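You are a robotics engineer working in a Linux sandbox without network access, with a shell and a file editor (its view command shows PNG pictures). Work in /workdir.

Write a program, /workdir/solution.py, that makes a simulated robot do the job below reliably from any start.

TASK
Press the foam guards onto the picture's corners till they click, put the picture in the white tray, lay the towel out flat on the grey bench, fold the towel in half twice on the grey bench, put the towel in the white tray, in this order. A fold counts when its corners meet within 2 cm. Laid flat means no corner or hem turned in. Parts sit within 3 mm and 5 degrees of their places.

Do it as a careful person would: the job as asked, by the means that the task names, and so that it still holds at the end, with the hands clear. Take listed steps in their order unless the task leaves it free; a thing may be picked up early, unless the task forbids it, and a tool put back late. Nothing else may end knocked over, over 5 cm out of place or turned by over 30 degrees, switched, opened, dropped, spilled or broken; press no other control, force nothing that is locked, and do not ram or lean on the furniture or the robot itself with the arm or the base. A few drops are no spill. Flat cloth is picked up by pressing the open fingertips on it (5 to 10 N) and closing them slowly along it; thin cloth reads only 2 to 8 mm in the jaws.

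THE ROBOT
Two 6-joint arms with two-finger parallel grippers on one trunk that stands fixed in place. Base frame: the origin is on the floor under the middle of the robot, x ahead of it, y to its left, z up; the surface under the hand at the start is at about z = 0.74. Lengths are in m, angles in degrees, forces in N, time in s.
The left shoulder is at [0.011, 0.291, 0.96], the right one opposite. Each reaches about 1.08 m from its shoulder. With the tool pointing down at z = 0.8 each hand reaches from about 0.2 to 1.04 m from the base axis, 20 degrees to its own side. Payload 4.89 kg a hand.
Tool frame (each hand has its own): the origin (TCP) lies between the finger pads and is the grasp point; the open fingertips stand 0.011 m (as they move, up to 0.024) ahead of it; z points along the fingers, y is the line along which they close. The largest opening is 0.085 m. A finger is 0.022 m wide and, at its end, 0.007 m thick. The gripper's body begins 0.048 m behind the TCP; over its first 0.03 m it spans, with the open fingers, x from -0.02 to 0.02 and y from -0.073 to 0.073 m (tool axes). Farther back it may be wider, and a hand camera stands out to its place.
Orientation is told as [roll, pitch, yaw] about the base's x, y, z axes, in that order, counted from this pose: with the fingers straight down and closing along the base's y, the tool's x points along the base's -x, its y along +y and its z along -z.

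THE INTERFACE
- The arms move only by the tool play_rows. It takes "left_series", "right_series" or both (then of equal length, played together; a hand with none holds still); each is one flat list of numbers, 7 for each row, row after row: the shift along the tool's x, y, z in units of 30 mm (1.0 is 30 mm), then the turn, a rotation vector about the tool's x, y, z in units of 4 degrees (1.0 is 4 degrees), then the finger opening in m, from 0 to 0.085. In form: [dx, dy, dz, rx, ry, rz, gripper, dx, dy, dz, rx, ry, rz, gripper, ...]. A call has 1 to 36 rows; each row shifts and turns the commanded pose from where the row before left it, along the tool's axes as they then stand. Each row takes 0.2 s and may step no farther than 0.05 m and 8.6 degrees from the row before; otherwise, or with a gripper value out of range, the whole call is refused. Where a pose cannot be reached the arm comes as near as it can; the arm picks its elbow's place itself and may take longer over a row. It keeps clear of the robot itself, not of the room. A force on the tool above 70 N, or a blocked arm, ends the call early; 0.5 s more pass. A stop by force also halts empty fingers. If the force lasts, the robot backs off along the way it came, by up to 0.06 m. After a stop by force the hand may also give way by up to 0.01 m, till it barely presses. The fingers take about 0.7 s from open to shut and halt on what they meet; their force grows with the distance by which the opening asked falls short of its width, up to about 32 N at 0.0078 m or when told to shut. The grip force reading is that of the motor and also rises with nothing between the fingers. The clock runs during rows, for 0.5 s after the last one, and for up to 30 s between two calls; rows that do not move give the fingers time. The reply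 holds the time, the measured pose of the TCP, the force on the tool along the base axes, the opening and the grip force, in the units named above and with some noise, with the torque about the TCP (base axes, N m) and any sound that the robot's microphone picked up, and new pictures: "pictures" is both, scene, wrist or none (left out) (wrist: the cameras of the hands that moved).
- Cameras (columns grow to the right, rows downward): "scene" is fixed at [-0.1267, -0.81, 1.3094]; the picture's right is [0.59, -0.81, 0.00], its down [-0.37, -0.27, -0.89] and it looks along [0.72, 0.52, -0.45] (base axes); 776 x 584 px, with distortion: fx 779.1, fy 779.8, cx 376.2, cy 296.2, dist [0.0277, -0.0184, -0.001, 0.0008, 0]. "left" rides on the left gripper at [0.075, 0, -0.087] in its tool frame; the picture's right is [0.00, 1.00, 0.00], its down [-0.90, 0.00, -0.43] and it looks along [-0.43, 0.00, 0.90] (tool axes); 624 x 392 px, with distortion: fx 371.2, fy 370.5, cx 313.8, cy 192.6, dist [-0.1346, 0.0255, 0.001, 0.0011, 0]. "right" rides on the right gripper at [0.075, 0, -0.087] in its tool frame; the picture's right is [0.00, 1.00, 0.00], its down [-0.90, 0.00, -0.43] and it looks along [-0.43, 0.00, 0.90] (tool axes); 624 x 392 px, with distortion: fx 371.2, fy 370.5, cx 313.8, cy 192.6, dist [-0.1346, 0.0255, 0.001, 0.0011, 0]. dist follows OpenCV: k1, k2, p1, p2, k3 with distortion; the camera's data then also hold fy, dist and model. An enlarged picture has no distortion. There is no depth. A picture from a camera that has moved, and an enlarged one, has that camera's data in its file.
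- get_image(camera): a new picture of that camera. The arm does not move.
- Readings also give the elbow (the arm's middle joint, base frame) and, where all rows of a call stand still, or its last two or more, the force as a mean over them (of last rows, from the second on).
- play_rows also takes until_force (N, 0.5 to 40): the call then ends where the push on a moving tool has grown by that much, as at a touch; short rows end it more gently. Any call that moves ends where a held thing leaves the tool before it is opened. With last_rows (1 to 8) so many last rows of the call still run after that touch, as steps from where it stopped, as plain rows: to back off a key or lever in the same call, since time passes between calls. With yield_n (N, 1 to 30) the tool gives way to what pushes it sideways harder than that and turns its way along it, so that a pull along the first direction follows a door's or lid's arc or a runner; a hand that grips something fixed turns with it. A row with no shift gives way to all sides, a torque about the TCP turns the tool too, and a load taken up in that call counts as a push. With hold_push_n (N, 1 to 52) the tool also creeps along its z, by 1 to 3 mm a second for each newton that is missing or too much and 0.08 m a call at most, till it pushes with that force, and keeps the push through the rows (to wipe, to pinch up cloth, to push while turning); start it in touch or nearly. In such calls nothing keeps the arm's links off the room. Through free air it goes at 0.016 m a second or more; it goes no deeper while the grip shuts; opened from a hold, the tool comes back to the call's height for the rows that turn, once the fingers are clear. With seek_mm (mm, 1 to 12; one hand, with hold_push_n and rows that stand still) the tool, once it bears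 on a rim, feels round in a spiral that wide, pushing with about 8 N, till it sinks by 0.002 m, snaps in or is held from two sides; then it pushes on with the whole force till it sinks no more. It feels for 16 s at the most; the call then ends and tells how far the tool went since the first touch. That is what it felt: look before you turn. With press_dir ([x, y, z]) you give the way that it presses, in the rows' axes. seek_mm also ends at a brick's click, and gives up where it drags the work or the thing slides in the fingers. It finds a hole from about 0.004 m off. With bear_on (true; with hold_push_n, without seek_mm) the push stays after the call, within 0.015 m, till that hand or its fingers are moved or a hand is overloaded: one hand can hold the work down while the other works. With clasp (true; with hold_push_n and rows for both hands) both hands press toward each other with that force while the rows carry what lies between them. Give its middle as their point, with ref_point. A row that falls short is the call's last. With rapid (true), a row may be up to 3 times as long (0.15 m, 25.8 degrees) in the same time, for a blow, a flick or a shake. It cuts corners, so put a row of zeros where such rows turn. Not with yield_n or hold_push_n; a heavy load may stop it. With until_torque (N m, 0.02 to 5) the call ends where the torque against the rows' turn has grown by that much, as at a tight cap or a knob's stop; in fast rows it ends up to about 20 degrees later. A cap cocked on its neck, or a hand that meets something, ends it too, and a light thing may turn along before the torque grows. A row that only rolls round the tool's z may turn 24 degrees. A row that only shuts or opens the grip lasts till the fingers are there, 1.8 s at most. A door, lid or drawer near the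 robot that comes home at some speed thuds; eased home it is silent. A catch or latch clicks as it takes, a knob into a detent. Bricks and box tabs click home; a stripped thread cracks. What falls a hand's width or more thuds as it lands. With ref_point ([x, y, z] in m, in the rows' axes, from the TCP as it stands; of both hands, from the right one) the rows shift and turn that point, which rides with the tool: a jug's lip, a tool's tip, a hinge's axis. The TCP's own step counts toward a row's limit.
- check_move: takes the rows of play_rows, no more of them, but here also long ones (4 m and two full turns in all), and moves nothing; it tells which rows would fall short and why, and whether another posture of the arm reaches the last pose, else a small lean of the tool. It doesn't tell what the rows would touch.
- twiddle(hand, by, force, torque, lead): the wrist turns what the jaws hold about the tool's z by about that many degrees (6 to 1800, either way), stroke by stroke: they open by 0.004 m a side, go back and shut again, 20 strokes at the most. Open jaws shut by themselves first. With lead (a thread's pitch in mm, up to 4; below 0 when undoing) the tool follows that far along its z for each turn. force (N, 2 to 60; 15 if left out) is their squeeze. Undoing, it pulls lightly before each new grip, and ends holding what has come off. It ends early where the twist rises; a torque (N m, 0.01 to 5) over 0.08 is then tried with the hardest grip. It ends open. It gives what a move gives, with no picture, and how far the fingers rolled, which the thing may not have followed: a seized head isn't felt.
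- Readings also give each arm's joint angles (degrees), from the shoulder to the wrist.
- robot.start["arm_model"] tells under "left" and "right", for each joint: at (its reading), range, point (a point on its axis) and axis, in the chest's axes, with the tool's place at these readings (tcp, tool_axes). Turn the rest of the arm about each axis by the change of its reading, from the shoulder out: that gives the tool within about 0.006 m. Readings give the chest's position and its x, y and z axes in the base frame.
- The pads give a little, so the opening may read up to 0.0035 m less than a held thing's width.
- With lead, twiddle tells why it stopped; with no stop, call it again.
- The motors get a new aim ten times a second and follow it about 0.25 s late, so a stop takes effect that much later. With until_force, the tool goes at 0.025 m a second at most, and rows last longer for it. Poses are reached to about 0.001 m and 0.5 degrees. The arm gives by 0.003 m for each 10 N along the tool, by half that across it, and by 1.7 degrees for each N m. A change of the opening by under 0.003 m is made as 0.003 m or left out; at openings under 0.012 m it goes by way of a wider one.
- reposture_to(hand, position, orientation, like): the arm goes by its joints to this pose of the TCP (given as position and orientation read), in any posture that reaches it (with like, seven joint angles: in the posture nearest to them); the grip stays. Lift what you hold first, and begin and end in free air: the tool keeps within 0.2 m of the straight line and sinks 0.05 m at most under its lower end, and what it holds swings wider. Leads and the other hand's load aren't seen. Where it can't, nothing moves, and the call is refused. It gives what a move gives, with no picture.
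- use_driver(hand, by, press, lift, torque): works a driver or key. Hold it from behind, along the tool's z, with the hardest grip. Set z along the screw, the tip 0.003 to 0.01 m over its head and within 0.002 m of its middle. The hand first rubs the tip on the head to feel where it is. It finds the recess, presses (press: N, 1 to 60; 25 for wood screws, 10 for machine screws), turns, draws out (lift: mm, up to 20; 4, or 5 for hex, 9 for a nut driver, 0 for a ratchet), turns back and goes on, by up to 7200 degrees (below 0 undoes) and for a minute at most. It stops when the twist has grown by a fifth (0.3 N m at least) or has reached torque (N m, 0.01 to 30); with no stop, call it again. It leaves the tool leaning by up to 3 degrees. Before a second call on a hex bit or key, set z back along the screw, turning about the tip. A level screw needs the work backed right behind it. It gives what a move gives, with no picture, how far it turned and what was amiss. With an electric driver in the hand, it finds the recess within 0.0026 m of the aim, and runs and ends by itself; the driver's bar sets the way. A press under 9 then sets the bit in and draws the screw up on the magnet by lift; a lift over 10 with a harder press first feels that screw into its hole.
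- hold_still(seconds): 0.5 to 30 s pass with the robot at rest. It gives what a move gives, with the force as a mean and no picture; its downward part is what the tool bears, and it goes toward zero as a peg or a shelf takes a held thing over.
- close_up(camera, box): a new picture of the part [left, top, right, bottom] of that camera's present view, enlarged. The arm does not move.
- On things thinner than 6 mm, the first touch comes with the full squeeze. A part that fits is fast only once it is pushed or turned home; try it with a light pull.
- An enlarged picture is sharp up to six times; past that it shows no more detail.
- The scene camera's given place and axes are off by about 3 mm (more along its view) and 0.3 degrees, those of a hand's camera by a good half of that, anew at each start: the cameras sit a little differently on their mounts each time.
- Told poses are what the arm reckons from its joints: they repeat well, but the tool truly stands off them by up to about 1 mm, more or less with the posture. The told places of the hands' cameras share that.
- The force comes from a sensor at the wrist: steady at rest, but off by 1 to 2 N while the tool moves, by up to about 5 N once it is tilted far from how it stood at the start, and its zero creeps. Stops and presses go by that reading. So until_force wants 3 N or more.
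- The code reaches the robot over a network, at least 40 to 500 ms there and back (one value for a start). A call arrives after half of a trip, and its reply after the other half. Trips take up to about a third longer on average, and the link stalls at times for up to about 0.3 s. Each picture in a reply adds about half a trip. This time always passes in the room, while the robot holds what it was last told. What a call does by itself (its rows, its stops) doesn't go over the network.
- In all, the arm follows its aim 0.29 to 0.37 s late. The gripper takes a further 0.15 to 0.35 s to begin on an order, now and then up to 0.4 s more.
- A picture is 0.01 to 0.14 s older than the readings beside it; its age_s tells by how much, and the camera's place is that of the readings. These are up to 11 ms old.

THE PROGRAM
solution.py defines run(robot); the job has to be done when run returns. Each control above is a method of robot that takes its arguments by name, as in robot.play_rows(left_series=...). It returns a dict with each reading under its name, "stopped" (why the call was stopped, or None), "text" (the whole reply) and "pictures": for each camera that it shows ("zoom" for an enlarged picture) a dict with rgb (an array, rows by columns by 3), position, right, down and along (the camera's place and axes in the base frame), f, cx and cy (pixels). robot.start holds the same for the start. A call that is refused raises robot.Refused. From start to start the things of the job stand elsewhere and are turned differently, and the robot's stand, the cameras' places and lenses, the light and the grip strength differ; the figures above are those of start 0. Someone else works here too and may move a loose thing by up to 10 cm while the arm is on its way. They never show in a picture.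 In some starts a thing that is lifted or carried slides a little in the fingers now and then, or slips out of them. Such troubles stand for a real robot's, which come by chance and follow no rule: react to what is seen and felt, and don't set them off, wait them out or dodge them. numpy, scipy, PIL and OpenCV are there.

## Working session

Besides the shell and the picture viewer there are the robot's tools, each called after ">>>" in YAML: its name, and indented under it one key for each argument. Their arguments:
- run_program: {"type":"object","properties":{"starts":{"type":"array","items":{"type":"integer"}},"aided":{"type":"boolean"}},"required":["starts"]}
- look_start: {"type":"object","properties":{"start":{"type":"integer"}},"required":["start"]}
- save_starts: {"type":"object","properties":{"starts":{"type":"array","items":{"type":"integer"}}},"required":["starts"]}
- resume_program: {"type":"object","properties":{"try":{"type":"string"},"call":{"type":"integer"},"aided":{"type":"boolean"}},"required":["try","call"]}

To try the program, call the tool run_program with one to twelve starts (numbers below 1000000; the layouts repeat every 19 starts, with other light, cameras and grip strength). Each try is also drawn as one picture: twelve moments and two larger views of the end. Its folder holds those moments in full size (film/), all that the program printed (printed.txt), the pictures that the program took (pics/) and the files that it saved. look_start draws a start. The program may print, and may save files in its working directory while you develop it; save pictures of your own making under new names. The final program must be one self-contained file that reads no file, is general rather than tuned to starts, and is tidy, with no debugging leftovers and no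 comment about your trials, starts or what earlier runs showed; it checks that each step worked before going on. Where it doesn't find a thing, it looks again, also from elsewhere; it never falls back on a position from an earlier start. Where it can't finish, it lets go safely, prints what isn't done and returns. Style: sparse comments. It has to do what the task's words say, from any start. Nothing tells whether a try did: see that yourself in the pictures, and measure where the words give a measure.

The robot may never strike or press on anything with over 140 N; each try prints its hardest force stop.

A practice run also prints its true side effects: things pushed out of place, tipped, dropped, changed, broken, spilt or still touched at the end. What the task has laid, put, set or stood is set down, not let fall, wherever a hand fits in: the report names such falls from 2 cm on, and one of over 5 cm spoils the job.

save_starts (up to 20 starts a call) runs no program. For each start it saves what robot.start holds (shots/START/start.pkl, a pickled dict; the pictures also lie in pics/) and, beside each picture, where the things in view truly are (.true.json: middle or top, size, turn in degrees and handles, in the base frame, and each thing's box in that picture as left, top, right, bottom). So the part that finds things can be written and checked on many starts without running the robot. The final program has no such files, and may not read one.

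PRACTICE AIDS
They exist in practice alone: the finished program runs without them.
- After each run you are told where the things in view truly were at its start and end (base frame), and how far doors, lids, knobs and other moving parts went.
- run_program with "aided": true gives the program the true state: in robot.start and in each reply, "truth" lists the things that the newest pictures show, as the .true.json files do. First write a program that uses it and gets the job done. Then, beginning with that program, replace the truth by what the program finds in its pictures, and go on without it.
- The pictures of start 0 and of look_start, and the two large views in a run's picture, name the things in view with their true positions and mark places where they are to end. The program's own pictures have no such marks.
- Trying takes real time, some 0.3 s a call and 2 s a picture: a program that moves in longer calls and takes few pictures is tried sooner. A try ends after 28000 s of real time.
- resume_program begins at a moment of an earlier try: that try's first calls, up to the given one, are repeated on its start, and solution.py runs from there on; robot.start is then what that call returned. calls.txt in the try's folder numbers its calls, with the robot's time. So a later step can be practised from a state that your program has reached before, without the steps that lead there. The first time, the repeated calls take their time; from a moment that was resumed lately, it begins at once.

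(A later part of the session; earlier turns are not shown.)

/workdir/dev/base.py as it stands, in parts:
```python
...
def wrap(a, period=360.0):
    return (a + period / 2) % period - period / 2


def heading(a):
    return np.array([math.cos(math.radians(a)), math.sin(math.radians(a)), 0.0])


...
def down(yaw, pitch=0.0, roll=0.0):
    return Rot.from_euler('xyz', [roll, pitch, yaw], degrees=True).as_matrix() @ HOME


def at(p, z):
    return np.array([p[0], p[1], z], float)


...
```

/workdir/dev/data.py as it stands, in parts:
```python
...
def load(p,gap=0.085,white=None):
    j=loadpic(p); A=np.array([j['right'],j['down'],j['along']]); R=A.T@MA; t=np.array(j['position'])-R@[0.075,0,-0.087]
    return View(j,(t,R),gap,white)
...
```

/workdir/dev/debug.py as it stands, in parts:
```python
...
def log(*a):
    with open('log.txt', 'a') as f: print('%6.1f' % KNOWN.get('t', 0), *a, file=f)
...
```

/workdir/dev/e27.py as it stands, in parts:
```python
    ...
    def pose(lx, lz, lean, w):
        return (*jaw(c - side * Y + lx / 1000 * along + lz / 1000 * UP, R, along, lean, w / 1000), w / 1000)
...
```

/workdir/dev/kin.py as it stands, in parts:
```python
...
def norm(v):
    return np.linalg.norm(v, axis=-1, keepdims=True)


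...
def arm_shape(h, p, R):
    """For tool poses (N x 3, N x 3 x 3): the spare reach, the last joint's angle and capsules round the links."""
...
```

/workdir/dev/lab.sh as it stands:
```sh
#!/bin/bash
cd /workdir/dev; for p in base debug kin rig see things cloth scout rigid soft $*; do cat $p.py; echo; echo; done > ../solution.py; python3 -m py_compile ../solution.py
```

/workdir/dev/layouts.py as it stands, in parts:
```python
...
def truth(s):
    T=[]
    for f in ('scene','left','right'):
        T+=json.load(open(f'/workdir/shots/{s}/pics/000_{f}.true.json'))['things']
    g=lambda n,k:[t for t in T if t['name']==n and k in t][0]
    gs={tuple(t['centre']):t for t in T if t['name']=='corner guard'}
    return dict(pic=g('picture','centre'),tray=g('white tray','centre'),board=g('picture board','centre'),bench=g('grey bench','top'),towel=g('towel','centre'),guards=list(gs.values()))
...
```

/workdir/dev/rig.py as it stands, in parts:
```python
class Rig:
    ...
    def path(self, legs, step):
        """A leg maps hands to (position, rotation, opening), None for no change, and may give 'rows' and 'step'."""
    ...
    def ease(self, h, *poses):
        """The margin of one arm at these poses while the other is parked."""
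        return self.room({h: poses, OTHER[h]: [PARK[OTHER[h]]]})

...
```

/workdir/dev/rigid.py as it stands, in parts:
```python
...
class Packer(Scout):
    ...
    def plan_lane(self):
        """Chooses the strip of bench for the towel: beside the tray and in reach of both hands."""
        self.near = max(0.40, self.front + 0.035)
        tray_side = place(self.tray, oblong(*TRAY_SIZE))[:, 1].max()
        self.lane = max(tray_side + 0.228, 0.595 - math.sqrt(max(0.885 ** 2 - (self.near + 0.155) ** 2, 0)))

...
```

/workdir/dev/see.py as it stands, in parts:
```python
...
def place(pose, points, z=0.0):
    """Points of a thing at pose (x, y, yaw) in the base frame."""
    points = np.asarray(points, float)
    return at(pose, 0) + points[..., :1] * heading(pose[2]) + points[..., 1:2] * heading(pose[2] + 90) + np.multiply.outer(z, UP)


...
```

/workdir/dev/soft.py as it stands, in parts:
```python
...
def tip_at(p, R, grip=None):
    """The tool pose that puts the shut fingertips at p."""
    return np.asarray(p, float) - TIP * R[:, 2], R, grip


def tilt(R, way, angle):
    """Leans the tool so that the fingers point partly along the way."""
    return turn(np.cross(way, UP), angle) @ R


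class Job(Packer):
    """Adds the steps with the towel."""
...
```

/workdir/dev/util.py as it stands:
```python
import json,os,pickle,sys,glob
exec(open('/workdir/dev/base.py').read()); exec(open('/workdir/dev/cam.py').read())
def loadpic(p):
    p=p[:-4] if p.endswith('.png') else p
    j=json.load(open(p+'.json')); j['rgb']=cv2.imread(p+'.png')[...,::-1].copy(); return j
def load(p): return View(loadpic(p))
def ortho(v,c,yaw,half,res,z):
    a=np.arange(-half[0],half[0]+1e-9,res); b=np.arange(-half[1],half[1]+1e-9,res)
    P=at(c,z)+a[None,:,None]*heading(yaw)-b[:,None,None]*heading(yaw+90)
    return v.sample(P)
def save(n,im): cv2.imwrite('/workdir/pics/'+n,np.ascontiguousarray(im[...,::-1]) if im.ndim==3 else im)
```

```bash
cd /workdir; for s in 1 11; do echo "== $s"; grep -E "restore|FAIL|seats|pulled|survey" runs/046_start$s/log.txt | cut -c1-230; done; grep -E " ! " runs/046_start11/log.txt | cut -c1-200 | head -20;  grep -E " ! " runs/046_start17/log.txt | cut -c1-200 | head -20
```

```text
== 1
   4.7 survey 4 front 0.319 [{'yaw': -90.0, 'centre': [0.72, -0.22, 0.74]}] (-0.6 0.9 0.3) (0.4 0.7 -0.7) (-0.9 0.2 -0.4)
 242.5 pulled [0.   0.22 0.  ] lane 0.400 -0.094 (-1.5 -0.9 0.3) (1.5 0.1 0.1)
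 286.0 seats [(0.91, 1.9), (0.89, 0.6), (0.76, 0.4), (0.83, 1.7)]
 538.8 restore [-176. -123.] -0.7 (-1.3 -1.0 0.3)
 553.2 restore [   3. -123.] -0.1 (-1.8 -0.3 -0.3)
 565.6 restore [   2. -123.] -0.0 (-1.3 -0.8 -0.4)
 577.8 restore [   2. -123.] 0.0 (-1.1 -0.5 -0.4)
 589.9 restore [   0. -123.] 0.1 (-2.0 -0.9 -0.5)
 601.9 restore [  -1. -122.] 0.1 (-1.6 -0.9 -0.5)
 614.4 restore [   3. -122.] 0.3 (-1.9 -1.2 0.3)
 626.9 restore [   2. -122.] 0.3 (-0.9 -1.2 0.3)
 636.4 FAIL the board is not back in its place
== 11
   4.0 survey 4 front 0.223 [{'yaw': -90.0, 'centre': [0.62, -0.22, 0.74]}] (3.5 3.6 0.4) (2.7 -1.1 -0.3) (0.8 -0.9 0.2)
 280.0 pulled [0.    0.256 0.   ] lane 0.400 -0.094 (-0.7 3.4 -0.3) (-0.3 0.5 0.7)
 321.7 seats [(0.67, 0.9), (0.62, 3.2), (0.59, 4.1), (0.59, 2.7)]
 524.0 restore [-103.  237.] 0.4 (-1.9 -0.4 -1.1)
 538.8 restore [-94.   3.] -3.9 (-2.8 -0.2 0.1)
 547.4 restore [-94.   5.] -3.8 (-2.1 1.8 0.1)
 556.2 restore [-93.   2.] -3.5 (-2.0 -0.5 -0.2)
 564.7 restore [-93.   5.] -3.6 (-1.3 2.3 -0.2)
 573.4 restore [-93.   3.] -3.8 (-2.6 -0.1 0.1)
 582.3 restore [-93.   7.] -3.8 (-1.4 3.6 0.1)
 591.1 restore [-93.   2.] -3.8 (-2.6 -0.1 0.0)
 597.3 FAIL the board is not back in its place
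 121.1   ! 35 the left tool went since the first touch: [-0.0031, 0.0022, -0.0091] | stopped in row 3 (left hand): it sank and bears again, or is held from two sides; the commanded pose is now the mea
 129.0   ! 39 heard: snap
 166.7   ! 55 the left tool went since the first touch: [-0.0043, 0.0011, -0.0077] | stopped in row 3 (left hand): it sank and bears again, or is held from two sides; the commanded pose is now the mea
 174.5   ! 59 heard: snap
 215.4   ! 73 heard: snap
 249.5   ! 83 the left tool went since the first touch: [-0.0036, 0.0021, -0.0058] | stopped in row 3 (left hand): it sank and bears again, or is held from two sides; the commanded pose is now the mea
 257.2   ! 87 heard: snap
 542.6   ! 166 left hand out of reach, approached as far as the arm can: row 9 (row 9: the arm would meet the robot's body; short by 0.03 m and 0.0 degrees)
 543.6   ! 167 left hand out of reach, approached as far as the arm can: row 1 (row 1: the arm would meet the robot's body; short by 0.028 m and 0.0 degrees)
 551.4   ! 170 left hand out of reach, approached as far as the arm can: row 9 (row 9: the arm would meet the robot's body; short by 0.03 m and 0.0 degrees)
 552.4   ! 171 left hand out of reach, approached as far as the arm can: row 1 (row 1: the arm would meet the robot's body; short by 0.028 m and 0.0 degrees)
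 559.8   ! 174 left hand out of reach, approached as far as the arm can: row 9 (row 9: the arm would meet the robot's body; short by 0.03 m and 0.0 degrees)
 560.8   ! 175 left hand out of reach, approached as far as the arm can: row 1 (row 1: the arm would meet the robot's body; short by 0.029 m and 0.0 degrees)
 568.6   ! 178 left hand out of reach, approached as far as the arm can: row 9 (row 9: the arm would meet the robot's body; short by 0.03 m and 0.0 degrees)
 569.6   ! 179 left hand out of reach, approached as far as the arm can: row 1 (row 1: the arm would meet the robot's body; short by 0.028 m and 0.0 degrees)
 577.5   ! 182 left hand out of reach, approached as far as the arm can: row 9 (row 9: the arm would meet the robot's body; short by 0.03 m and 0.0 degrees)
 578.5   ! 183 left hand out of reach, approached as far as the arm can: row 1 (row 1: the arm would meet the robot's body; short by 0.028 m and 0.0 degrees)
 586.3   ! 186 left hand out of reach, approached as far as the arm can: row 9 (row 9: the arm would meet the robot's body; short by 0.03 m and 0.0 degrees)
 587.3   ! 187 left hand out of reach, approached as far as the arm can: row 1 (row 1: the arm would meet the robot's body; short by 0.029 m and 0.0 degrees)
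 594.9   ! 190 left hand out of reach, approached as far as the arm can: row 9 (row 9: the arm would meet the robot's body; short by 0.03 m and 0.0 degrees)
  66.9   ! 16 the left tool went since the first touch: [-0.0035, -0.0007, -0.001] | stopped in row 3 (left hand): it sank and bears again, or is held from two sides; the commanded pose is now the mea
  74.5   ! 20 heard: snap
 111.8   ! 30 the left tool went since the first touch: [-0.0045, 0.0009, -0.0003]
 119.9   ! 34 heard: snap
 149.3   ! 44 the left tool went since the first touch: [-0.0003, -0.0017, -0.0077] | stopped in row 3 (left hand): it sank and bears again, or is held from two sides; the commanded pose is now the me
 157.3   ! 48 heard: snap
 178.0   ! 55 left hand out of reach, approached as far as the arm can: row 14 (row 14: joint 6 at its end (1 is at the shoulder); short by 0.005 m and 3.0 degrees)
 179.3   ! 56 left hand out of reach, approached as far as the arm can: row 1 (row 1: joint 6 at its end (1 is at the shoulder); short by 0.01 m and 2.0 degrees)
 180.7   ! 57 left hand out of reach, approached as far as the arm can: row 1 (row 1: joint 6 at its end (1 is at the shoulder); short by 0.011 m and 4.0 degrees)
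 200.3   ! 59 left hand out of reach, approached as far as the arm can: row 3 (row 3: joint 6 at its end (1 is at the shoulder); short by 0.0 m and 0.0 degrees) | the left tool went since the first to
 203.0   ! 61 left hand out of reach, approached as far as the arm can: row 1 (row 1: joint 6 at its end (1 is at the shoulder); short by 0.002 m and 5.0 degrees)
 222.2   ! 63 left hand out of reach, approached as far as the arm can: row 3 (row 3: joint 6 at its end (1 is at the shoulder); short by 0.0 m and 0.0 degrees) | the left tool went since the first to
 224.8   ! 65 left hand out of reach, approached as far as the arm can: row 1 (row 1: joint 6 at its end (1 is at the shoulder); short by 0.004 m and 4.0 degrees)
 243.8   ! 67 left hand out of reach, approached as far as the arm can: row 3 (row 3: joint 6 at its end (1 is at the shoulder); short by 0.0 m and 0.0 degrees) | the left tool went since the first to
 246.6   ! 69 left hand out of reach, approached as far as the arm can: row 1 (row 1: joint 6 at its end (1 is at the shoulder); short by 0.002 m and 5.0 degrees)
 258.3   ! 71 left hand out of reach, approached as far as the arm can: row 3 (row 3: joint 6 at its end (1 is at the shoulder); short by 0.0 m and 0.0 degrees) | the left tool went since the first to
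 263.2   ! 73 left hand out of reach, approached as far as the arm can: row 4 (row 4: joint 6 at its end (1 is at the shoulder); short by 0.025 m and 1.0 degrees)
 312.0   ! 84 the left tool went since the first touch: [-0.0014, 0.0043, -0.0003]
 320.1   ! 88 heard: snap
 520.4   ! 145 right hand out of reach, approached as far as the arm can: row 7 (row 7: the arm would meet the other arm; short by 0.013 m and 7.0 degrees)
```

```bash
cd /workdir; cat > /tmp/fo.py <<'E'
import sys,json,glob,re,numpy as np
np.set_printoptions(suppress=True,linewidth=200)
rows=[]
for d in [x for a in sys.argv[1:] for x in sorted(glob.glob('/workdir/runs/%s_start*'%a))]:
    try: L=open(d+'/log.txt').read().split('\n'); T=[json.loads(l) for l in open(d+'/truth.jsonl')]
    except Exception: continue
    def tow(t):
        r=[x for e in T if e['t']<=t+0.06 for x in e['truth'] if x['name']=='towel']
        return np.array(r[-1]['own_corners'])*1000
    out=d.split('/')[-1].ljust(14); ids=None
    for l in L:
        w=l.split()
        if len(w)<2: continue
        if w[1]=='flat?':
            F=tow(float(w[0])); c=F.mean(0); ids=[int(np.argmax((F-c)[:,:2]@v)) for v in ((-1,1),(1,1),(1,-1),(-1,-1))]  # NL FL FR NR
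            e=F[ids[1]]-F[ids[0]]; a=np.arctan2(e[1],e[0]); R=np.array([[np.cos(a),-np.sin(a)],[np.sin(a),np.cos(a)]])
        if w[1]=='scoop' and ids: out+=' g'+','.join('%.1f'%(float(x)*1000) for x in re.findall(r'\(([0-9.]+),',l))
        if w[1]=='FOLD1':
            C=tow(float(w[0]))[ids]; l1=(C[1]-C[0])[:2]@R; r1=(C[2]-C[3])[:2]@R
            out+=' id%d%d F1 L%3.0f %3.0f R%3.0f %3.0f z%2.0f %2.0f |'%(ids[0],ids[1],*l1,*r1,C[1,2]-740,C[2,2]-740)
        if w[1]=='FOLD2':
            C=tow(float(w[0]))[ids]; D=(C[1:]-C[0])[:,:2]@R; sp=max(np.linalg.norm((a-b)[:2]) for a in C for b in C)
            out+=' F2 '+' '.join('(%3.0f %3.0f)'%tuple(x) for x in D)+' S%2.0f |'%sp; rows.append([*l1,*r1,*D.ravel()])
        if w[1]=='BOXED':
            C=tow(float(w[0]))[ids]; b=np.radians(float(w[2])); D2=(C[1:]-C[0])[:,:2]@np.array([[np.cos(b),-np.sin(b)],[np.sin(b),np.cos(b)]]); sp=max(np.linalg.norm((a-b)[:2]) for a in C for b in C)
            out+=' d '+' '.join('(%3.0f %3.0f)'%tuple(x) for x in D2-D)+' S%2.0f'%sp
    print(out)
if rows: print('mean',np.mean(rows,0).round(),'sd',np.std(rows,0).round())
E
python3 /tmp/fo.py 046; python3 - <<'E'
import json
T=[json.loads(l) for l in open('/workdir/runs/046_start5/truth.jsonl')]
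print([x for x in T[-1]['truth'] if x['name']=='towel'])
E
```

```text
046_start0     g4.5,4.8 id03 F1 L  8  -3 R  3  14 z16 17 | g9.0,6.1 F2 (  7  -2) (  6  -5) (  5 -20) S21 | g14.7 d ( -8   3) (  1   9) ( -6  11) S15
046_start1     g4.1,4.4 id03 F1 L  7  -6 R 11  10 z18 19 | g8.5,6.8 F2 (  5  -5) (  5   0) ( -3  -5) S 9 | g10.5 d ( -6  -0) ( -8  -7) (-13 -16) S26
046_start10    g4.8,4.0 id03 F1 L  5  -4 R 15  11 z10 20 | g9.1,4.0 F2 (  4  -3) (  5  -8) (  1 -21) S21 | g12.5 d ( -8  -1) (-11  -1) (-20  -7) S34
046_start11    g4.3,4.3 id21 F1 L  5   3 R  5   9 z13 15 | g11.2,7.2 F2 (  5   3) (  8   2) (  3   1) S 8 | g13.2 d (-12  -9) (-23 -17) (-32 -25) S37
046_start17    g4.3,4.3 id21 F1 L  5  -4 R  7  10 z14 19 | g9.2,6.4 F2 (  5  -4) (  8  -6) (  7 -16) S17 | g14.4 d (  9  27) (  6  22) ( -7   8) S34
046_start18    g4.5,4.5 id21 F1 L  6  -4 R 11   4 z21 17 | g9.2,6.5 F2 (  1  -4) ( -5  -3) (-10 -10) S14 | g12.7 d (-19 -15) (-20 -14) (-26 -23) S49
046_start2     g4.3,4.3 id21 F1 L  7  -1 R  7   5 z18 15 | g6.8,6.5 F2 (  6  -0) ( 12   6) (  5  -7) S15 | g11.2 d ( -5  14) (-15   5) (-18   1) S24
046_start4     g4.5,6.4 id03 F1 L  8   0 R -2  14 z14 19 | g6.7,7.2 F2 (  7   2) (  4   1) ( 19  -6) S20 | g12.8 d (-15  -9) (-19  -9) (-34 -23) S33
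046_start5     g5.9,4.8 id21 F1 L  5  -9 R 10  10 z17 17 | g6.7,7.3 F2 (  3  -9) (  4 -18) (-11 -28) S30 | g16.5 d ( -7  -5) ( -8  -1) ( -6  -3) S35
046_start6     g6.0,6.8 id03 F1 L  1  -8 R 12   8 z12 25 | g10.0,7.2 F2 (  2  -6) (  4  -7) ( -1 -18) S18 | g12.8 d (-10  -6) (-17 -11) (-23 -22) S46
046_start7     g4.8,4.8 id21 F1 L  4  -6 R  8   3 z16 15 | g10.3,10.1 F2 (  3  -6) (  5   2) ( -2 -10) S14 | g12.7 d (  8  15) (  5  16) ( -1  10) S22
046_start8     g8.3,7.7 id12 F1 L  1  -1 R  6  10 z14 22 | g9.9,7.7 F2 (  1  -1) (  6   0) (  6  -7) S 9 | g14.4 d ( -8  24) (-14  20) (-16  11) S24
mean [  5.  -4.   8.   9.   4.  -3.   5.  -3.   2. -12.] sd [2. 3. 4. 3. 2. 3. 4. 6. 8. 8.]
[{'name': 'towel', 'centre': [0.482, -0.452, 0.782], 'corners': [[0.379, -0.504, 0.763], [0.532, -0.543, 0.776], [0.6, -0.426, 0.78], [0.393, -0.372, 0.785]], 'top_z': 0.82, 'own_corners': [[0.542, -0.527, 0.796], [0.541, -0.531, 0.784], [0.532, -0.543, 0.776], [0.559, -0.52, 0.777]], 'lies_open': 0.24}]
```

```bash
cd /workdir; cat /tmp/m.py; cat /tmp/bx.py | head -30; grep -n "" runs/046_start5/calls.txt | sed -n 118,140p | cut -c1-150; ls runs/046_start5/pics | tail -30 | tr '\n' ' '
```

```text
import sys,glob,cv2,numpy as np
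run=sorted(glob.glob('/workdir/runs/%s*'%sys.argv[1]))[-1]; n=int(sys.argv[2]); cam=sys.argv[3] if len(sys.argv)>3 else 'right'
fs=sorted(glob.glob(run+'/pics/*_%s.png'%cam))[-n:]
ims=[cv2.imread(f) for f in fs]; ims+=[ims[0]*0]*(len(ims)%2)
cv2.imwrite('/workdir/pics/m.png',np.vstack([np.hstack(ims[i:i+2]) for i in range(0,len(ims),2)]))
import sys,glob,cv2,re,numpy as np,json
run=sys.argv[1]; ims=[]
for d in sorted(glob.glob(f'/workdir/runs/{run}_start*'),key=lambda d:int(d.split('start')[1])):
    L=[l for l in open(d+'/log.txt') if 'BOXED' in l]
    if not L: continue
    t=float(L[0].split()[0]); best=None
    fs=sorted(glob.glob(d+'/pics/*_right.png'))
    im=cv2.imread(fs[-2] if len(sys.argv)<3 else fs[int(sys.argv[2])])[0:330,130:500].copy()
    cv2.putText(im,d.split('start')[1],(4,22),0,0.8,(0,255,255),2); ims.append(im)
ims+=[ims[0]*0]*(-len(ims)%4)
cv2.imwrite('/workdir/pics/m.png',np.vstack([np.hstack(ims[i:i+4]) for i in range(0,len(ims),4)]))
118:118 417.9 s play_rows
119:119 422.5 s play_rows
120:120 427.2 s play_rows
121:121 431.4 s play_rows
122:122 436.2 s play_rows
123:123 440.9 s play_rows
124:124 444.4 s play_rows
125:125 450.8 s play_rows
126:126 452.2 s play_rows
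127:127 458.2 s play_rows
128:128 462.2 s play_rows
129:129 469.2 s play_rows
130:130 473.9 s play_rows
131:131 479.8 s play_rows
132:132 483.1 s play_rows
133:133 491.1 s play_rows
134:134 494.0 s play_rows
135:135 499.4 s play_rows
136:136 501.4 s play_rows
137:137 506.2 s play_rows
138:138 508.0 s play_rows
139:139 511.6 s play_rows
140:140 515.8 s play_rows
150_left.json 150_left.png 150_right.json 150_right.png 157_left.json 157_left.png 157_right.json 157_right.png 158_right.json 158_right.png 160_right.json 160_right.png 167_left.json 167_left.png 170_left.json 170_left.png 170_right.json 170_right.png 171_left.json 171_left.png 177_left.json 177_left.png 183_left.json 183_left.png 184_left.json 184_left.png 184_right.json 184_right.png 184_scene.json 184_scene.png 
```

```bash
cd /workdir; cat > /tmp/f2.py <<'E'
import sys,glob,cv2,json,numpy as np
ims=[]
for d in sorted(glob.glob('/workdir/runs/%s_start*'%sys.argv[1]),key=lambda d:int(d.split('start')[1])):
    L=[l for l in open(d+'/log.txt') if sys.argv[2] in l]
    if not L: continue
    t=float(L[0].split()[0]); best=None
    calls=[l.split() for l in open(d+'/calls.txt')]
    fs=sorted(glob.glob(d+'/pics/*_right.png'))
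    T=[json.loads(l) for l in open(d+'/truth.jsonl')]
    k=[i for i,e in enumerate(T) if e['t']<=t+0.06][-1]
    nums=sorted({int(f.split('/')[-1][:3]) for f in glob.glob(d+'/pics/*.png')})
    f=d+'/pics/%03d_right.png'%nums[k]
    im=cv2.imread(f)
    if im is None: print(f); continue
    im=cv2.resize(im[20:270,190:440],None,fx=1.5,fy=1.5,interpolation=cv2.INTER_CUBIC)
    cv2.putText(im,d.split('start')[1],(4,22),0,0.8,(0,255,255),2); ims.append(im)
ims+=[ims[0]*0]*(-len(ims)%4)
cv2.imwrite('/workdir/pics/m.png',np.vstack([np.hstack(ims[i:i+4]) for i in range(0,len(ims),4)]))
E
python3 /tmp/f2.py 046 FOLD2
```

```text
Traceback (most recent call last):
  File "/tmp/f2.py", line 12, in <module>
    f=d+'/pics/%03d_right.png'%nums[k]
                               ~~~~^^^
IndexError: list index out of range
```

View /workdir/pics/m.png

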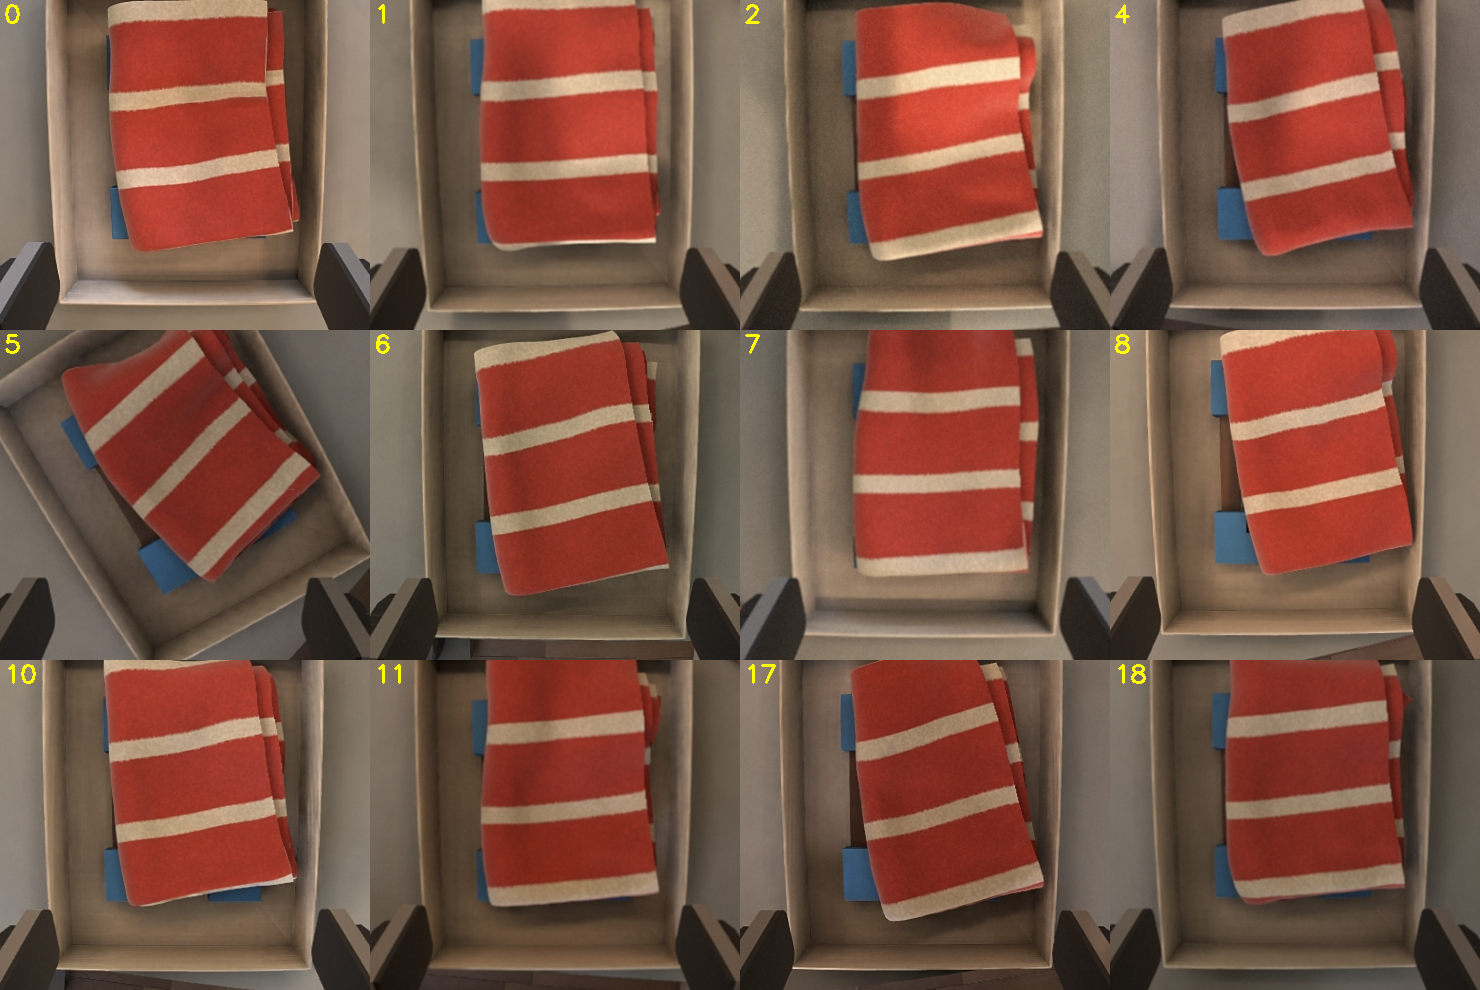

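```bash
cd /workdir; cat runs/046_start5/pics/157_right.json | head -c 600; echo; sed -n 1,3p runs/046_start5/calls.txt; cut -c1-40 runs/046_start5/truth.jsonl | tail -22 | tr '\n' ' '; ls runs/046_start5/pics/*_right.png | tail -14 | xargs -n1 basename | tr '\n' ' '; wc -l runs/046_start5/calls.txt
```

```text
{"position": [0.4657, 0.0137, 1.1713], "right": [0.0052, 1.0, -0.0025], "down": [0.9906, -0.0049, 0.1361], "along": [0.1361, -0.0032, -0.9906], "f": 371.2, "cx": 313.8, "cy": 192.6, "fy": 370.5, "dist": [-0.1346, 0.0255, 0.001, 0.0011, 0], "model": "radial", "age_s": 0.041}
1 2.3 s play_rows
2 5.0 s play_rows
3 16.0 s play_rows
{"t": 444.4, "n": 124, "truth": [{"name" {"t": 450.8, "n": 125, "truth": [{"name" {"t": 452.2, "n": 126, "truth": [{"name" {"t": 458.2, "n": 127, "truth": [{"name" {"t": 462.2, "n": 128, "truth": [{"name" {"t": 469.2, "n": 129, "truth": [{"name" {"t": 473.9, "n": 130, "truth": [{"name" {"t": 479.8, "n": 131, "truth": [{"name" {"t": 483.1, "n": 132, "truth": [{"name" {"t": 491.1, "n": 133, "truth": [{"name" {"t": 494.0, "n": 134, "truth": [{"name" {"t": 499.4, "n": 135, "truth": [{"name" {"t": 501.4, "n": 136, "truth": [{"name" {"t": 506.2, "n": 137, "truth": [{"name" {"t": 508.0, "n": 138, "truth": [{"name" {"t": 511.6, "n": 139, "truth": [{"name" {"t": 515.8, "n": 140, "truth": [{"name" {"t": 517.8, "n": 141, "truth": [{"name" {"t": 519.8, "n": 142, "truth": [{"name" {"t": 521.6, "n": 143, "truth": [{"name" {"t": 524.1, "n": 144, "truth": [{"name" {"t": 530.1, "n": 145, "truth": [{"name" 121_right.png 122_right.png 124_right.png 125_right.png 126_right.png 128_right.png 142_right.png 143_right.png 150_right.png 157_right.png 158_right.png 160_right.png 170_right.png 184_right.png 145 runs/046_start5/calls.txt
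```

```bash
cd /workdir; cat > /tmp/f2.py <<'E'
import sys,glob,cv2,json,numpy as np
ims=[]
for d in sorted(glob.glob('/workdir/runs/%s_start*'%sys.argv[1]),key=lambda d:int(d.split('start')[1])):
    fs=[f for f in sorted(glob.glob(d+'/pics/*_right.json')) if (p:=json.load(open(f))['position'])[1]>-0.12 and 1.15<p[2]<1.19]
    im=cv2.imread(fs[-1][:-4]+'png')
    im=cv2.resize(im[20:270,190:440],None,fx=1.5,fy=1.5,interpolation=cv2.INTER_CUBIC)
    cv2.putText(im,d.split('start')[1],(4,22),0,0.8,(0,255,255),2); ims.append(im)
ims+=[ims[0]*0]*(-len(ims)%4)
cv2.imwrite('/workdir/pics/m.png',np.vstack([np.hstack(ims[i:i+4]) for i in range(0,len(ims),4)]))
E
python3 /tmp/f2.py 046
```

```text
(no output)
```

View /workdir/pics/m.png

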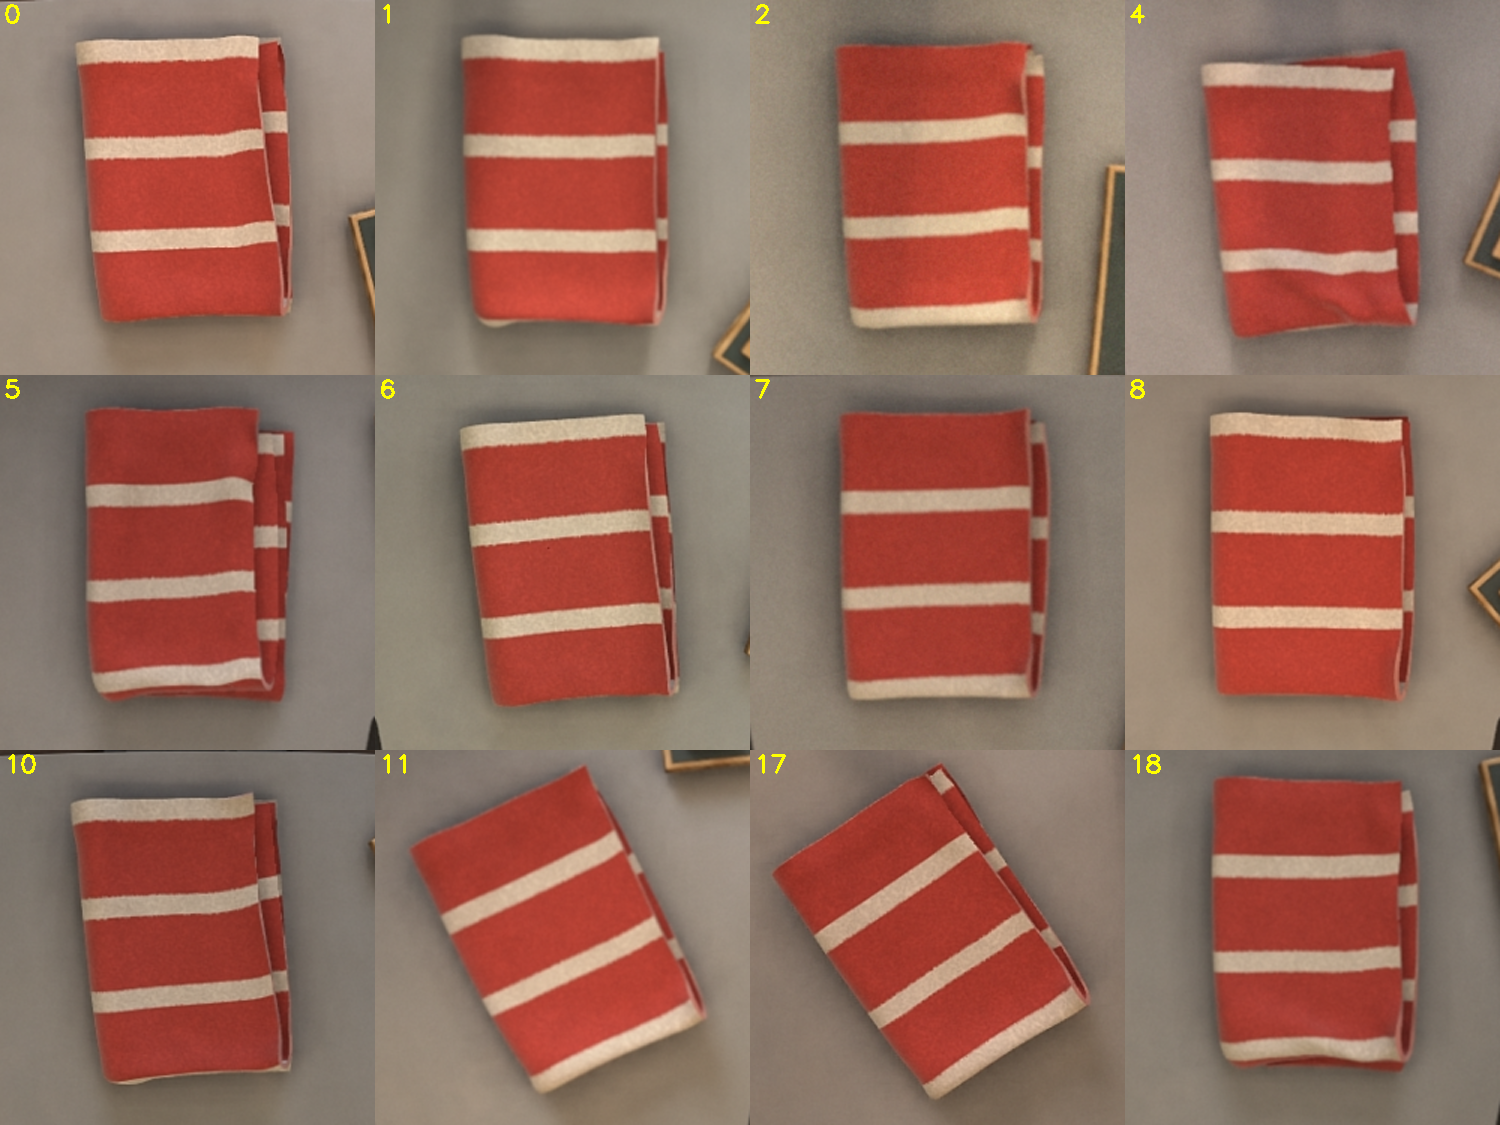

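```bash
cd /workdir; cat dev/layouts.py dev/fake.py; cat /tmp/ed.py; ls shots | tr '\n' ' '; sed -n 1,12p runs/053_start16/printed.txt; ls runs/053_start16
```

```text
exec(open('/workdir/dev/util.py').read())
def truth(s):
    T=[]
    for f in ('scene','left','right'):
        T+=json.load(open(f'/workdir/shots/{s}/pics/000_{f}.true.json'))['things']
    g=lambda n,k:[t for t in T if t['name']==n and k in t][0]
    gs={tuple(t['centre']):t for t in T if t['name']=='corner guard'}
    return dict(pic=g('picture','centre'),tray=g('white tray','centre'),board=g('picture board','centre'),bench=g('grey bench','top'),towel=g('towel','centre'),guards=list(gs.values()))
def rect(c,yaw,a,b):
    return np.array([at(c,0)+i*a/2*heading(yaw)+j*b/2*heading(yaw+90) for i,j in((1,1),(-1,1),(-1,-1),(1,-1))])[:,:2]
if __name__=='__main__':
    ims=[]
    for s in range(19):
        t=truth(s); K=250; im=np.full((270,380,3),255,np.uint8)
        px=lambda P:np.int32(np.c_[(0.6-np.atleast_2d(P)[:,1])*K,(1.2-np.atleast_2d(P)[:,0])*K])
        cv2.fillPoly(im,[px(rect(t['bench']['top'],0,0.8,1.58))],(210,210,210))
        cv2.fillPoly(im,[px(rect(t['board']['centre'],t['board']['yaw'],0.22,0.34))],(40,90,40))
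        cv2.fillPoly(im,[px(rect(t['pic']['centre'],t['pic']['yaw'],0.17,0.13))],(40,70,140))
        cv2.fillPoly(im,[px(rect(t['tray']['centre'],t['tray']['yaw'],0.23,0.29))],(150,220,240))
        cv2.fillPoly(im,[px(np.array(t['towel']['corners'])[:,:2])],(60,60,230))
        for y in (0.42,-0.42): cv2.circle(im,tuple(px([0.06,y])[0].tolist()),int(0.92*K),(255,0,0),1)
        cv2.polylines(im,[px(rect([1.03,0.37],0,0.30,0.42))],True,(0,0,0),1)
        cv2.putText(im,str(s),(4,260),0,0.7,(0,0,0),2); ims.append(im)
    ims.append(np.full_like(im,255))
    cv2.imwrite('/workdir/pics/m.png',np.vstack([np.hstack(ims[i:i+5]) for i in range(0,20,5)]))
# dry run against a kinematic stand-in for the robot
import pickle,sys,numpy as np,importlib.util,os,json
os.chdir('/tmp')
spec=importlib.util.spec_from_file_location('sol','/workdir/solution.py'); S=importlib.util.module_from_spec(spec); spec.loader.exec_module(S)
from scipy.spatial.transform import Rotation as Rot
class Fake:
    def __init__(s,n,towels):
        s.start=pickle.load(open(f'/workdir/shots/{n}/start.pkl','rb')); T=[]
        for f in('scene','left','right'): T+=json.load(open(f'/workdir/shots/{n}/pics/000_{f}.true.json'))['things']
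        s.start['truth']=T; s.st=dict(s.start); s.t=0; s.towels=list(towels); s.n=0
        s.p={h:np.array(s.start[h+'_position']) for h in S.HANDS}; s.R={h:S.down(*s.start[h+'_orientation'][::-1]) for h in S.HANDS}
    def play_rows(s,pictures='none',**k):
        s.n+=1; rows={h:np.reshape(k[h+'_series'],(-1,7)) for h in S.HANDS if h+'_series' in k}; bad=set()
        for i in range(len(next(iter(rows.values())))):
            L={}
            for h in S.HANDS:
                if h in rows:
                    r=rows[h][i]; assert np.linalg.norm(r[:3])*.03<=.05 and np.linalg.norm(r[3:6])*4<=8.6,(r)
                    s.p[h]=s.p[h]+s.R[h]@r[:3]*.03; s.R[h]=s.R[h]@Rot.from_rotvec(r[3:6]*4,degrees=True).as_matrix()
                    if 'until_force' in k: s.p[h][2]=max(s.p[h][2],0.766)
                sp,roll,L[h]=S.arm_shape(h,s.p[h][None],s.R[h][None])
                if sp[0]<0: bad.add(h+' reach')
                if abs(roll[0])>175: bad.add(h+' roll')
                if min(S.capsule_gap(a,b)[0] for a in L[h][:2] for b in L[h][4:])<0.07: bad.add(h+' own')
            if min(S.capsule_gap(a,b)[0] for a in L['left'] for b in L['right'])<0.0: bad.add('arms')
            s.t+=0.2
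        s.t+=0.5
        if bad: print('  call',s.n,bad,s.p['left'].round(2),s.p['right'].round(2))
        o=dict(s.st,t=round(s.t,1),stopped=None,text='')
        for h in S.HANDS:
            o[h+'_position']=s.p[h].round(4).tolist(); o[h+'_orientation']=Rot.from_matrix(s.R[h]@S.HOME).as_euler('xyz',degrees=True).round(1).tolist()
        if pictures=='wrist' and len(rows)==2 and s.towels: o['truth']=[dict(name='towel',own_corners=s.towels.pop(0),lies_open=1,top_z=0)]
        return o
def sub(f,a,b,n=1):
    f='/workdir/dev/'+f; s=open(f).read(); assert s.count(a)>=1,(f,a); open(f,'w').write(s.replace(a,b) if n==0 else s.replace(a,b,n))
def cut(f,a,b,new):
    f='/workdir/dev/'+f; s=open(f).read(); i=s.index(a); j=len(s) if b is None else s.index(b,i); open(f,'w').write(s[:i]+new+s[j:])
0 1 10 11 12 13 14 15 16 17 18 2 3 4 5 6 7 8 9 calls.txt
film
film.png
log.txt
pics
printed.txt
snaps.png
solution.py
truth.jsonl
```

```bash
cd /workdir; cat dev/util.py; cat > /tmp/reach.py <<'E'
import sys; sys.path.insert(0,'/workdir/dev')
exec(open('/workdir/dev/layouts.py').read().split("def rect")[0])
import types
class R0: start=pickle.load(open('/workdir/shots/0/start.pkl','rb'))
def cornerwise(pose, flip, steps):
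    diagonal, level = heading(pose[2] - 30), tilt(down(pose[2] + flip), heading(pose[2]), 90)
    return [tip_at(place(pose, (0.06, -0.02), z) + s * diagonal, tilt(level, diagonal, -slope)) for s, z, slope in steps]
LIFT = ((0.015, 0.79, 57), (0.13, 0.92, 75), (0.17, 1.03, 75))
LAY = ((0.206, 1.043, 75), (0.206, 0.983, 75), (0.191, 0.948, 75), (0.045, 0.844, 64), (0.02, 0.819, 60), (0.008, 0.814, 60))
for s in range(19):
    t=truth(s); j=Job(R0); j.front=t['bench']['top'][0]-0.4; j.tray=np.array([*t['tray']['centre'][:2],t['tray']['yaw']]); j.plan_lane()
    out='%2d front %.2f tray %s lane %.2f %.2f'%(s,j.front,j.tray.round(2),j.near,j.lane)
    for flip in (90,-90):
        c=(j.near+0.01,j.lane+0.148,0)
        out+=' | f%d pick %3.0f'%(flip,1000*j.ease('right',*cornerwise(c,flip,LIFT),tip_at(at(c,0.745),tilt(down(flip),X,10))))
        for end in (90,-90):
            yaw=j.tray[2]+end; T=(*j.tray[:2],yaw); w=cornerwise(at(place(T,(-0.11,0.076)),yaw),flip,LAY)
            w.append((w[-1][0]-0.06*w[-1][1][:,2],w[-1][1]))
            r=arm_shape('right',np.array([a[0] for a in w]),np.array([a[1] for a in w]))[1]
            out+='  y%4.0f: %4.0f (%4.0f)'%(wrap(yaw),1000*j.ease('right',*w),r[np.abs(r).argmax()])
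    print(out)
E
dev/lab.sh e19; python3 /tmp/reach.py
```

```text
import json,os,pickle,sys,glob
exec(open('/workdir/dev/base.py').read()); exec(open('/workdir/dev/cam.py').read())
def loadpic(p):
    p=p[:-4] if p.endswith('.png') else p
    j=json.load(open(p+'.json')); j['rgb']=cv2.imread(p+'.png')[...,::-1].copy(); return j
def load(p): return View(loadpic(p))
def ortho(v,c,yaw,half,res,z):
    a=np.arange(-half[0],half[0]+1e-9,res); b=np.arange(-half[1],half[1]+1e-9,res)
    P=at(c,z)+a[None,:,None]*heading(yaw)-b[:,None,None]*heading(yaw+90)
    return v.sample(P)
def save(n,im): cv2.imwrite('/workdir/pics/'+n,np.ascontiguousarray(im[...,::-1]) if im.ndim==3 else im)Traceback (most recent call last):
  File "/tmp/reach.py", line 11, in <module>
    t=truth(s); j=Job(R0); j.front=t['bench']['top'][0]-0.4; j.tray=np.array([*t['tray']['centre'][:2],t['tray']['yaw']]); j.plan_lane()
                  ^^^
NameError: name 'Job' is not defined
```

```bash
cd /workdir; sed -i "s|^import types|exec(open('/workdir/solution.py').read()); os.chdir('/tmp')|" /tmp/reach.py; python3 /tmp/reach.py
```

```text
 0 front 0.37 tray [  0.56  -0.54 -94.  ] lane 0.41 -0.09 | f90 pick 122  y  -4:   -2 ( 111)  y 176:   62 (-111) | f-90 pick  27  y  -4:   -2 ( -83)  y 176:   95 (  78)
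 1 front 0.32 tray [   0.52   -0.55 -101.  ] lane 0.40 -0.09 | f90 pick 122  y -11:  -45 ( 110)  y 169:   57 (-116) | f-90 pick  27  y -11:  -45 ( -85)  y 169:   98 (  75)
 2 front 0.27 tray [  0.46  -0.55 -91.  ] lane 0.40 -0.09 | f90 pick 122  y  -1:  -71 ( 154)  y 179:   70 (-103) | f-90 pick  27  y  -1:  -71 ( -69)  y 179:   90 (  83)
 3 front 0.42 tray [  0.61  -0.45 -73.  ] lane 0.45 -0.05 | f90 pick 122  y  17:   48 ( 125)  y-163:   74 ( -99) | f-90 pick  27  y  17:   51 ( -74)  y-163:   89 (  84)
 4 front 0.27 tray [  0.46  -0.51 -82.  ] lane 0.40 -0.09 | f90 pick 122  y   8:  -62 ( 162)  y-172:   75 ( -98) | f-90 pick  27  y   8:  -62 ( -66)  y-172:   87 (  86)
 5 front 0.27 tray [   0.47   -0.42 -111.  ] lane 0.40 -0.04 | f90 pick 122  y -21: -102 (  77)  y 159:   35 (-138) | f-90 pick  23  y -21: -102 (-118)  y 159:  111 (  62)
 6 front 0.32 tray [  0.48  -0.48 -90.  ] lane 0.40 -0.09 | f90 pick 122  y   0:  -83 ( 134)  y-180:   60 (-113) | f-90 pick  27  y   0:  -83 ( -79)  y-180:   95 (  78)
 7 front 0.37 tray [  0.55  -0.6  -88.  ] lane 0.41 -0.09 | f90 pick 122  y   2:   34 ( 136)  y-178:   77 ( -96) | f-90 pick  27  y   2:   34 ( -70)  y-178:   86 (  87)
 8 front 0.32 tray [   0.51   -0.53 -103.  ] lane 0.40 -0.09 | f90 pick 122  y -13:  -71 ( 106)  y 167:   53 (-120) | f-90 pick  27  y -13:  -71 ( -88)  y 167:  100 (  73)
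 9 front 0.32 tray [  0.52  -0.66 -94.  ] lane 0.40 -0.09 | f90 pick 122  y  -4:   35 ( 138)  y 176:   78 ( -95) | f-90 pick  27  y  -4:   36 ( -69)  y 176:   85 (  88)
10 front 0.37 tray [  0.54  -0.51 -82.  ] lane 0.41 -0.09 | f90 pick 122  y   8:   -3 ( 134)  y-172:   72 (-101) | f-90 pick  27  y   8:   -3 ( -73)  y-172:   89 (  84)
11 front 0.22 tray [  0.38  -0.57 -85.  ] lane 0.40 -0.09 | f90 pick 102  y   5:  -49 ( 177)  y-175:   82 ( -91) | f-90 pick  27  y   5:  -72 ( -53)  y-175:   77 (  96)
12 front 0.27 tray [  0.45  -0.56 -85.  ] lane 0.40 -0.09 | f90 pick 122  y   5:  -45 ( 164)  y-175:   79 ( -94) | f-90 pick  27  y   5:  -45 ( -62)  y-175:   85 (  88)
13 front 0.27 tray [   0.48   -0.57 -107.  ] lane 0.40 -0.09 | f90 pick 122  y -17:  -81 ( 117)  y 163:   55 (-118) | f-90 pick  27  y -17:  -81 ( -84)  y 163:   98 (  75)
14 front 0.27 tray [  0.47  -0.41 -62.  ] lane 0.40 -0.02 | f90 pick 122  y  28:  -36 ( 168)  y-152:   81 ( -92) | f-90 pick  22  y  28:  -36 ( -60)  y-152:   82 (  91)
15 front 0.22 tray [  0.4   -0.48 -92.  ] lane 0.40 -0.09 | f90 pick 102  y  -2: -124 ( 169)  y 178:   60 (-113) | f-90 pick  27  y  -2: -124 ( -71)  y 178:   94 (  79)
16 front 0.27 tray [  0.48  -0.54 -68.  ] lane 0.40 -0.09 | f90 pick 122  y  22:   -0 ( 173)  y-158:   88 ( -85) | f-90 pick  27  y  22:   22 ( -51)  y-158:   66 ( 107)
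17 front 0.22 tray [  0.39  -0.46 -99.  ] lane 0.40 -0.09 | f90 pick 102  y  -9: -134 ( 160)  y 171:   51 (-122) | f-90 pick  27  y  -9: -134 ( -77)  y 171:   89 (  74)
18 front 0.27 tray [  0.47  -0.54 -87.  ] lane 0.40 -0.09 | f90 pick 122  y   3:  -52 ( 153)  y-177:   73 (-100) | f-90 pick  27  y   3:  -52 ( -68)  y-177:   88 (  85)
```

```bash
cd /workdir; python3 - <<'E'
import json
for s in (1,11):
    T=[json.loads(l) for l in open(f'/workdir/runs/046_start{s}/truth.jsonl')]; last=None
    for e in T:
        for x in e['truth']:
            if x['name']=='picture board':
                c=(x.get('centre') or x.get('top'))[:2],x['yaw']
                if last is None or abs(c[0][0]-last[0][0])+abs(c[0][1]-last[0][1])>0.01: print(s,e['t'],c)
                last=c
    print([x for x in T[0]['truth'] if x['name']=='picture board'][:1])
E
sed -n '/ 170\./,/ 275\./p' runs/046_start17/log.txt | grep -v " ! " | cut -c1-200 | head -20; grep -E "^ *1[5-7][0-9]\." runs/046_start17/log.txt | cut -c1-200;  grep -E "^ *5[0-3][0-9]\." runs/046_start17/log.txt | cut -c1-200
```

```text
1 0.0 ([0.554, 0.074], -125.0)
1 233.7 ([0.554, 0.29], -125.0)
1 548.7 ([0.453, 0.144], -125.0)
[{'name': 'picture board', 'centre': [0.554, 0.074, 0.749], 'size': [0.22, 0.34, 0.019], 'yaw': -125.0, 'tilt': 0, 'foot_top_z': [0.74, 0.759]}]
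11 0.0 ([0.403, 0.05], 157.0)
11 272.3 ([0.404, 0.306], 157.0)
11 534.2 ([0.319, 0.082], 161.0)
[{'name': 'picture board', 'centre': [0.403, 0.05, 0.749], 'size': [0.22, 0.34, 0.019], 'yaw': 157.0, 'tilt': 0, 'foot_top_z': [0.74, 0.759]}]
 157.3   ! 48 heard: snap
 157.3  press -0.7 True [-7.1  4.  35.6]
 160.3 frame (0.8 0.0 -0.1) loose 1
 167.5 guard [0.64, 0.09, -0.05] (0.0 -1.4 0.4)
 174.3  grip 0.0312 14.5 [-0.4 -0.3  0.8] inhand [-3, 1, 0] over -0.0
 178.0   ! 55 left hand out of reach, approached as far as the arm can: row 14 (row 14: joint 6 at its end (1 is at the shoulder); short by 0.005 m and 3.0 degrees)
 178.0  over 3 0.0428 agree 0.89 0.94 over -0.0 inhand [-3, 0, -1] (-0.6 -1.4 1.2) seat [1, 0] [1, -1]
 179.3   ! 56 left hand out of reach, approached as far as the arm can: row 1 (row 1: joint 6 at its end (1 is at the shoulder); short by 0.01 m and 2.0 degrees)
 179.3  over 3 0.0476 agree 1.00 0.97 over -0.0 inhand [-3, 0, -2] (-1.2 -0.7 0.7) seat [1, 0] [1, -1]
 517.4 pinch [(0.006, [-6, -19], 2), (0.0056, [7, -16], 3)]
 520.4   ! 145 right hand out of reach, approached as far as the arm can: row 7 (row 7: the arm would meet the other arm; short by 0.013 m and 7.0 degrees)
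 528.6 taut 0.187 [0.0036, 0.0041]
```

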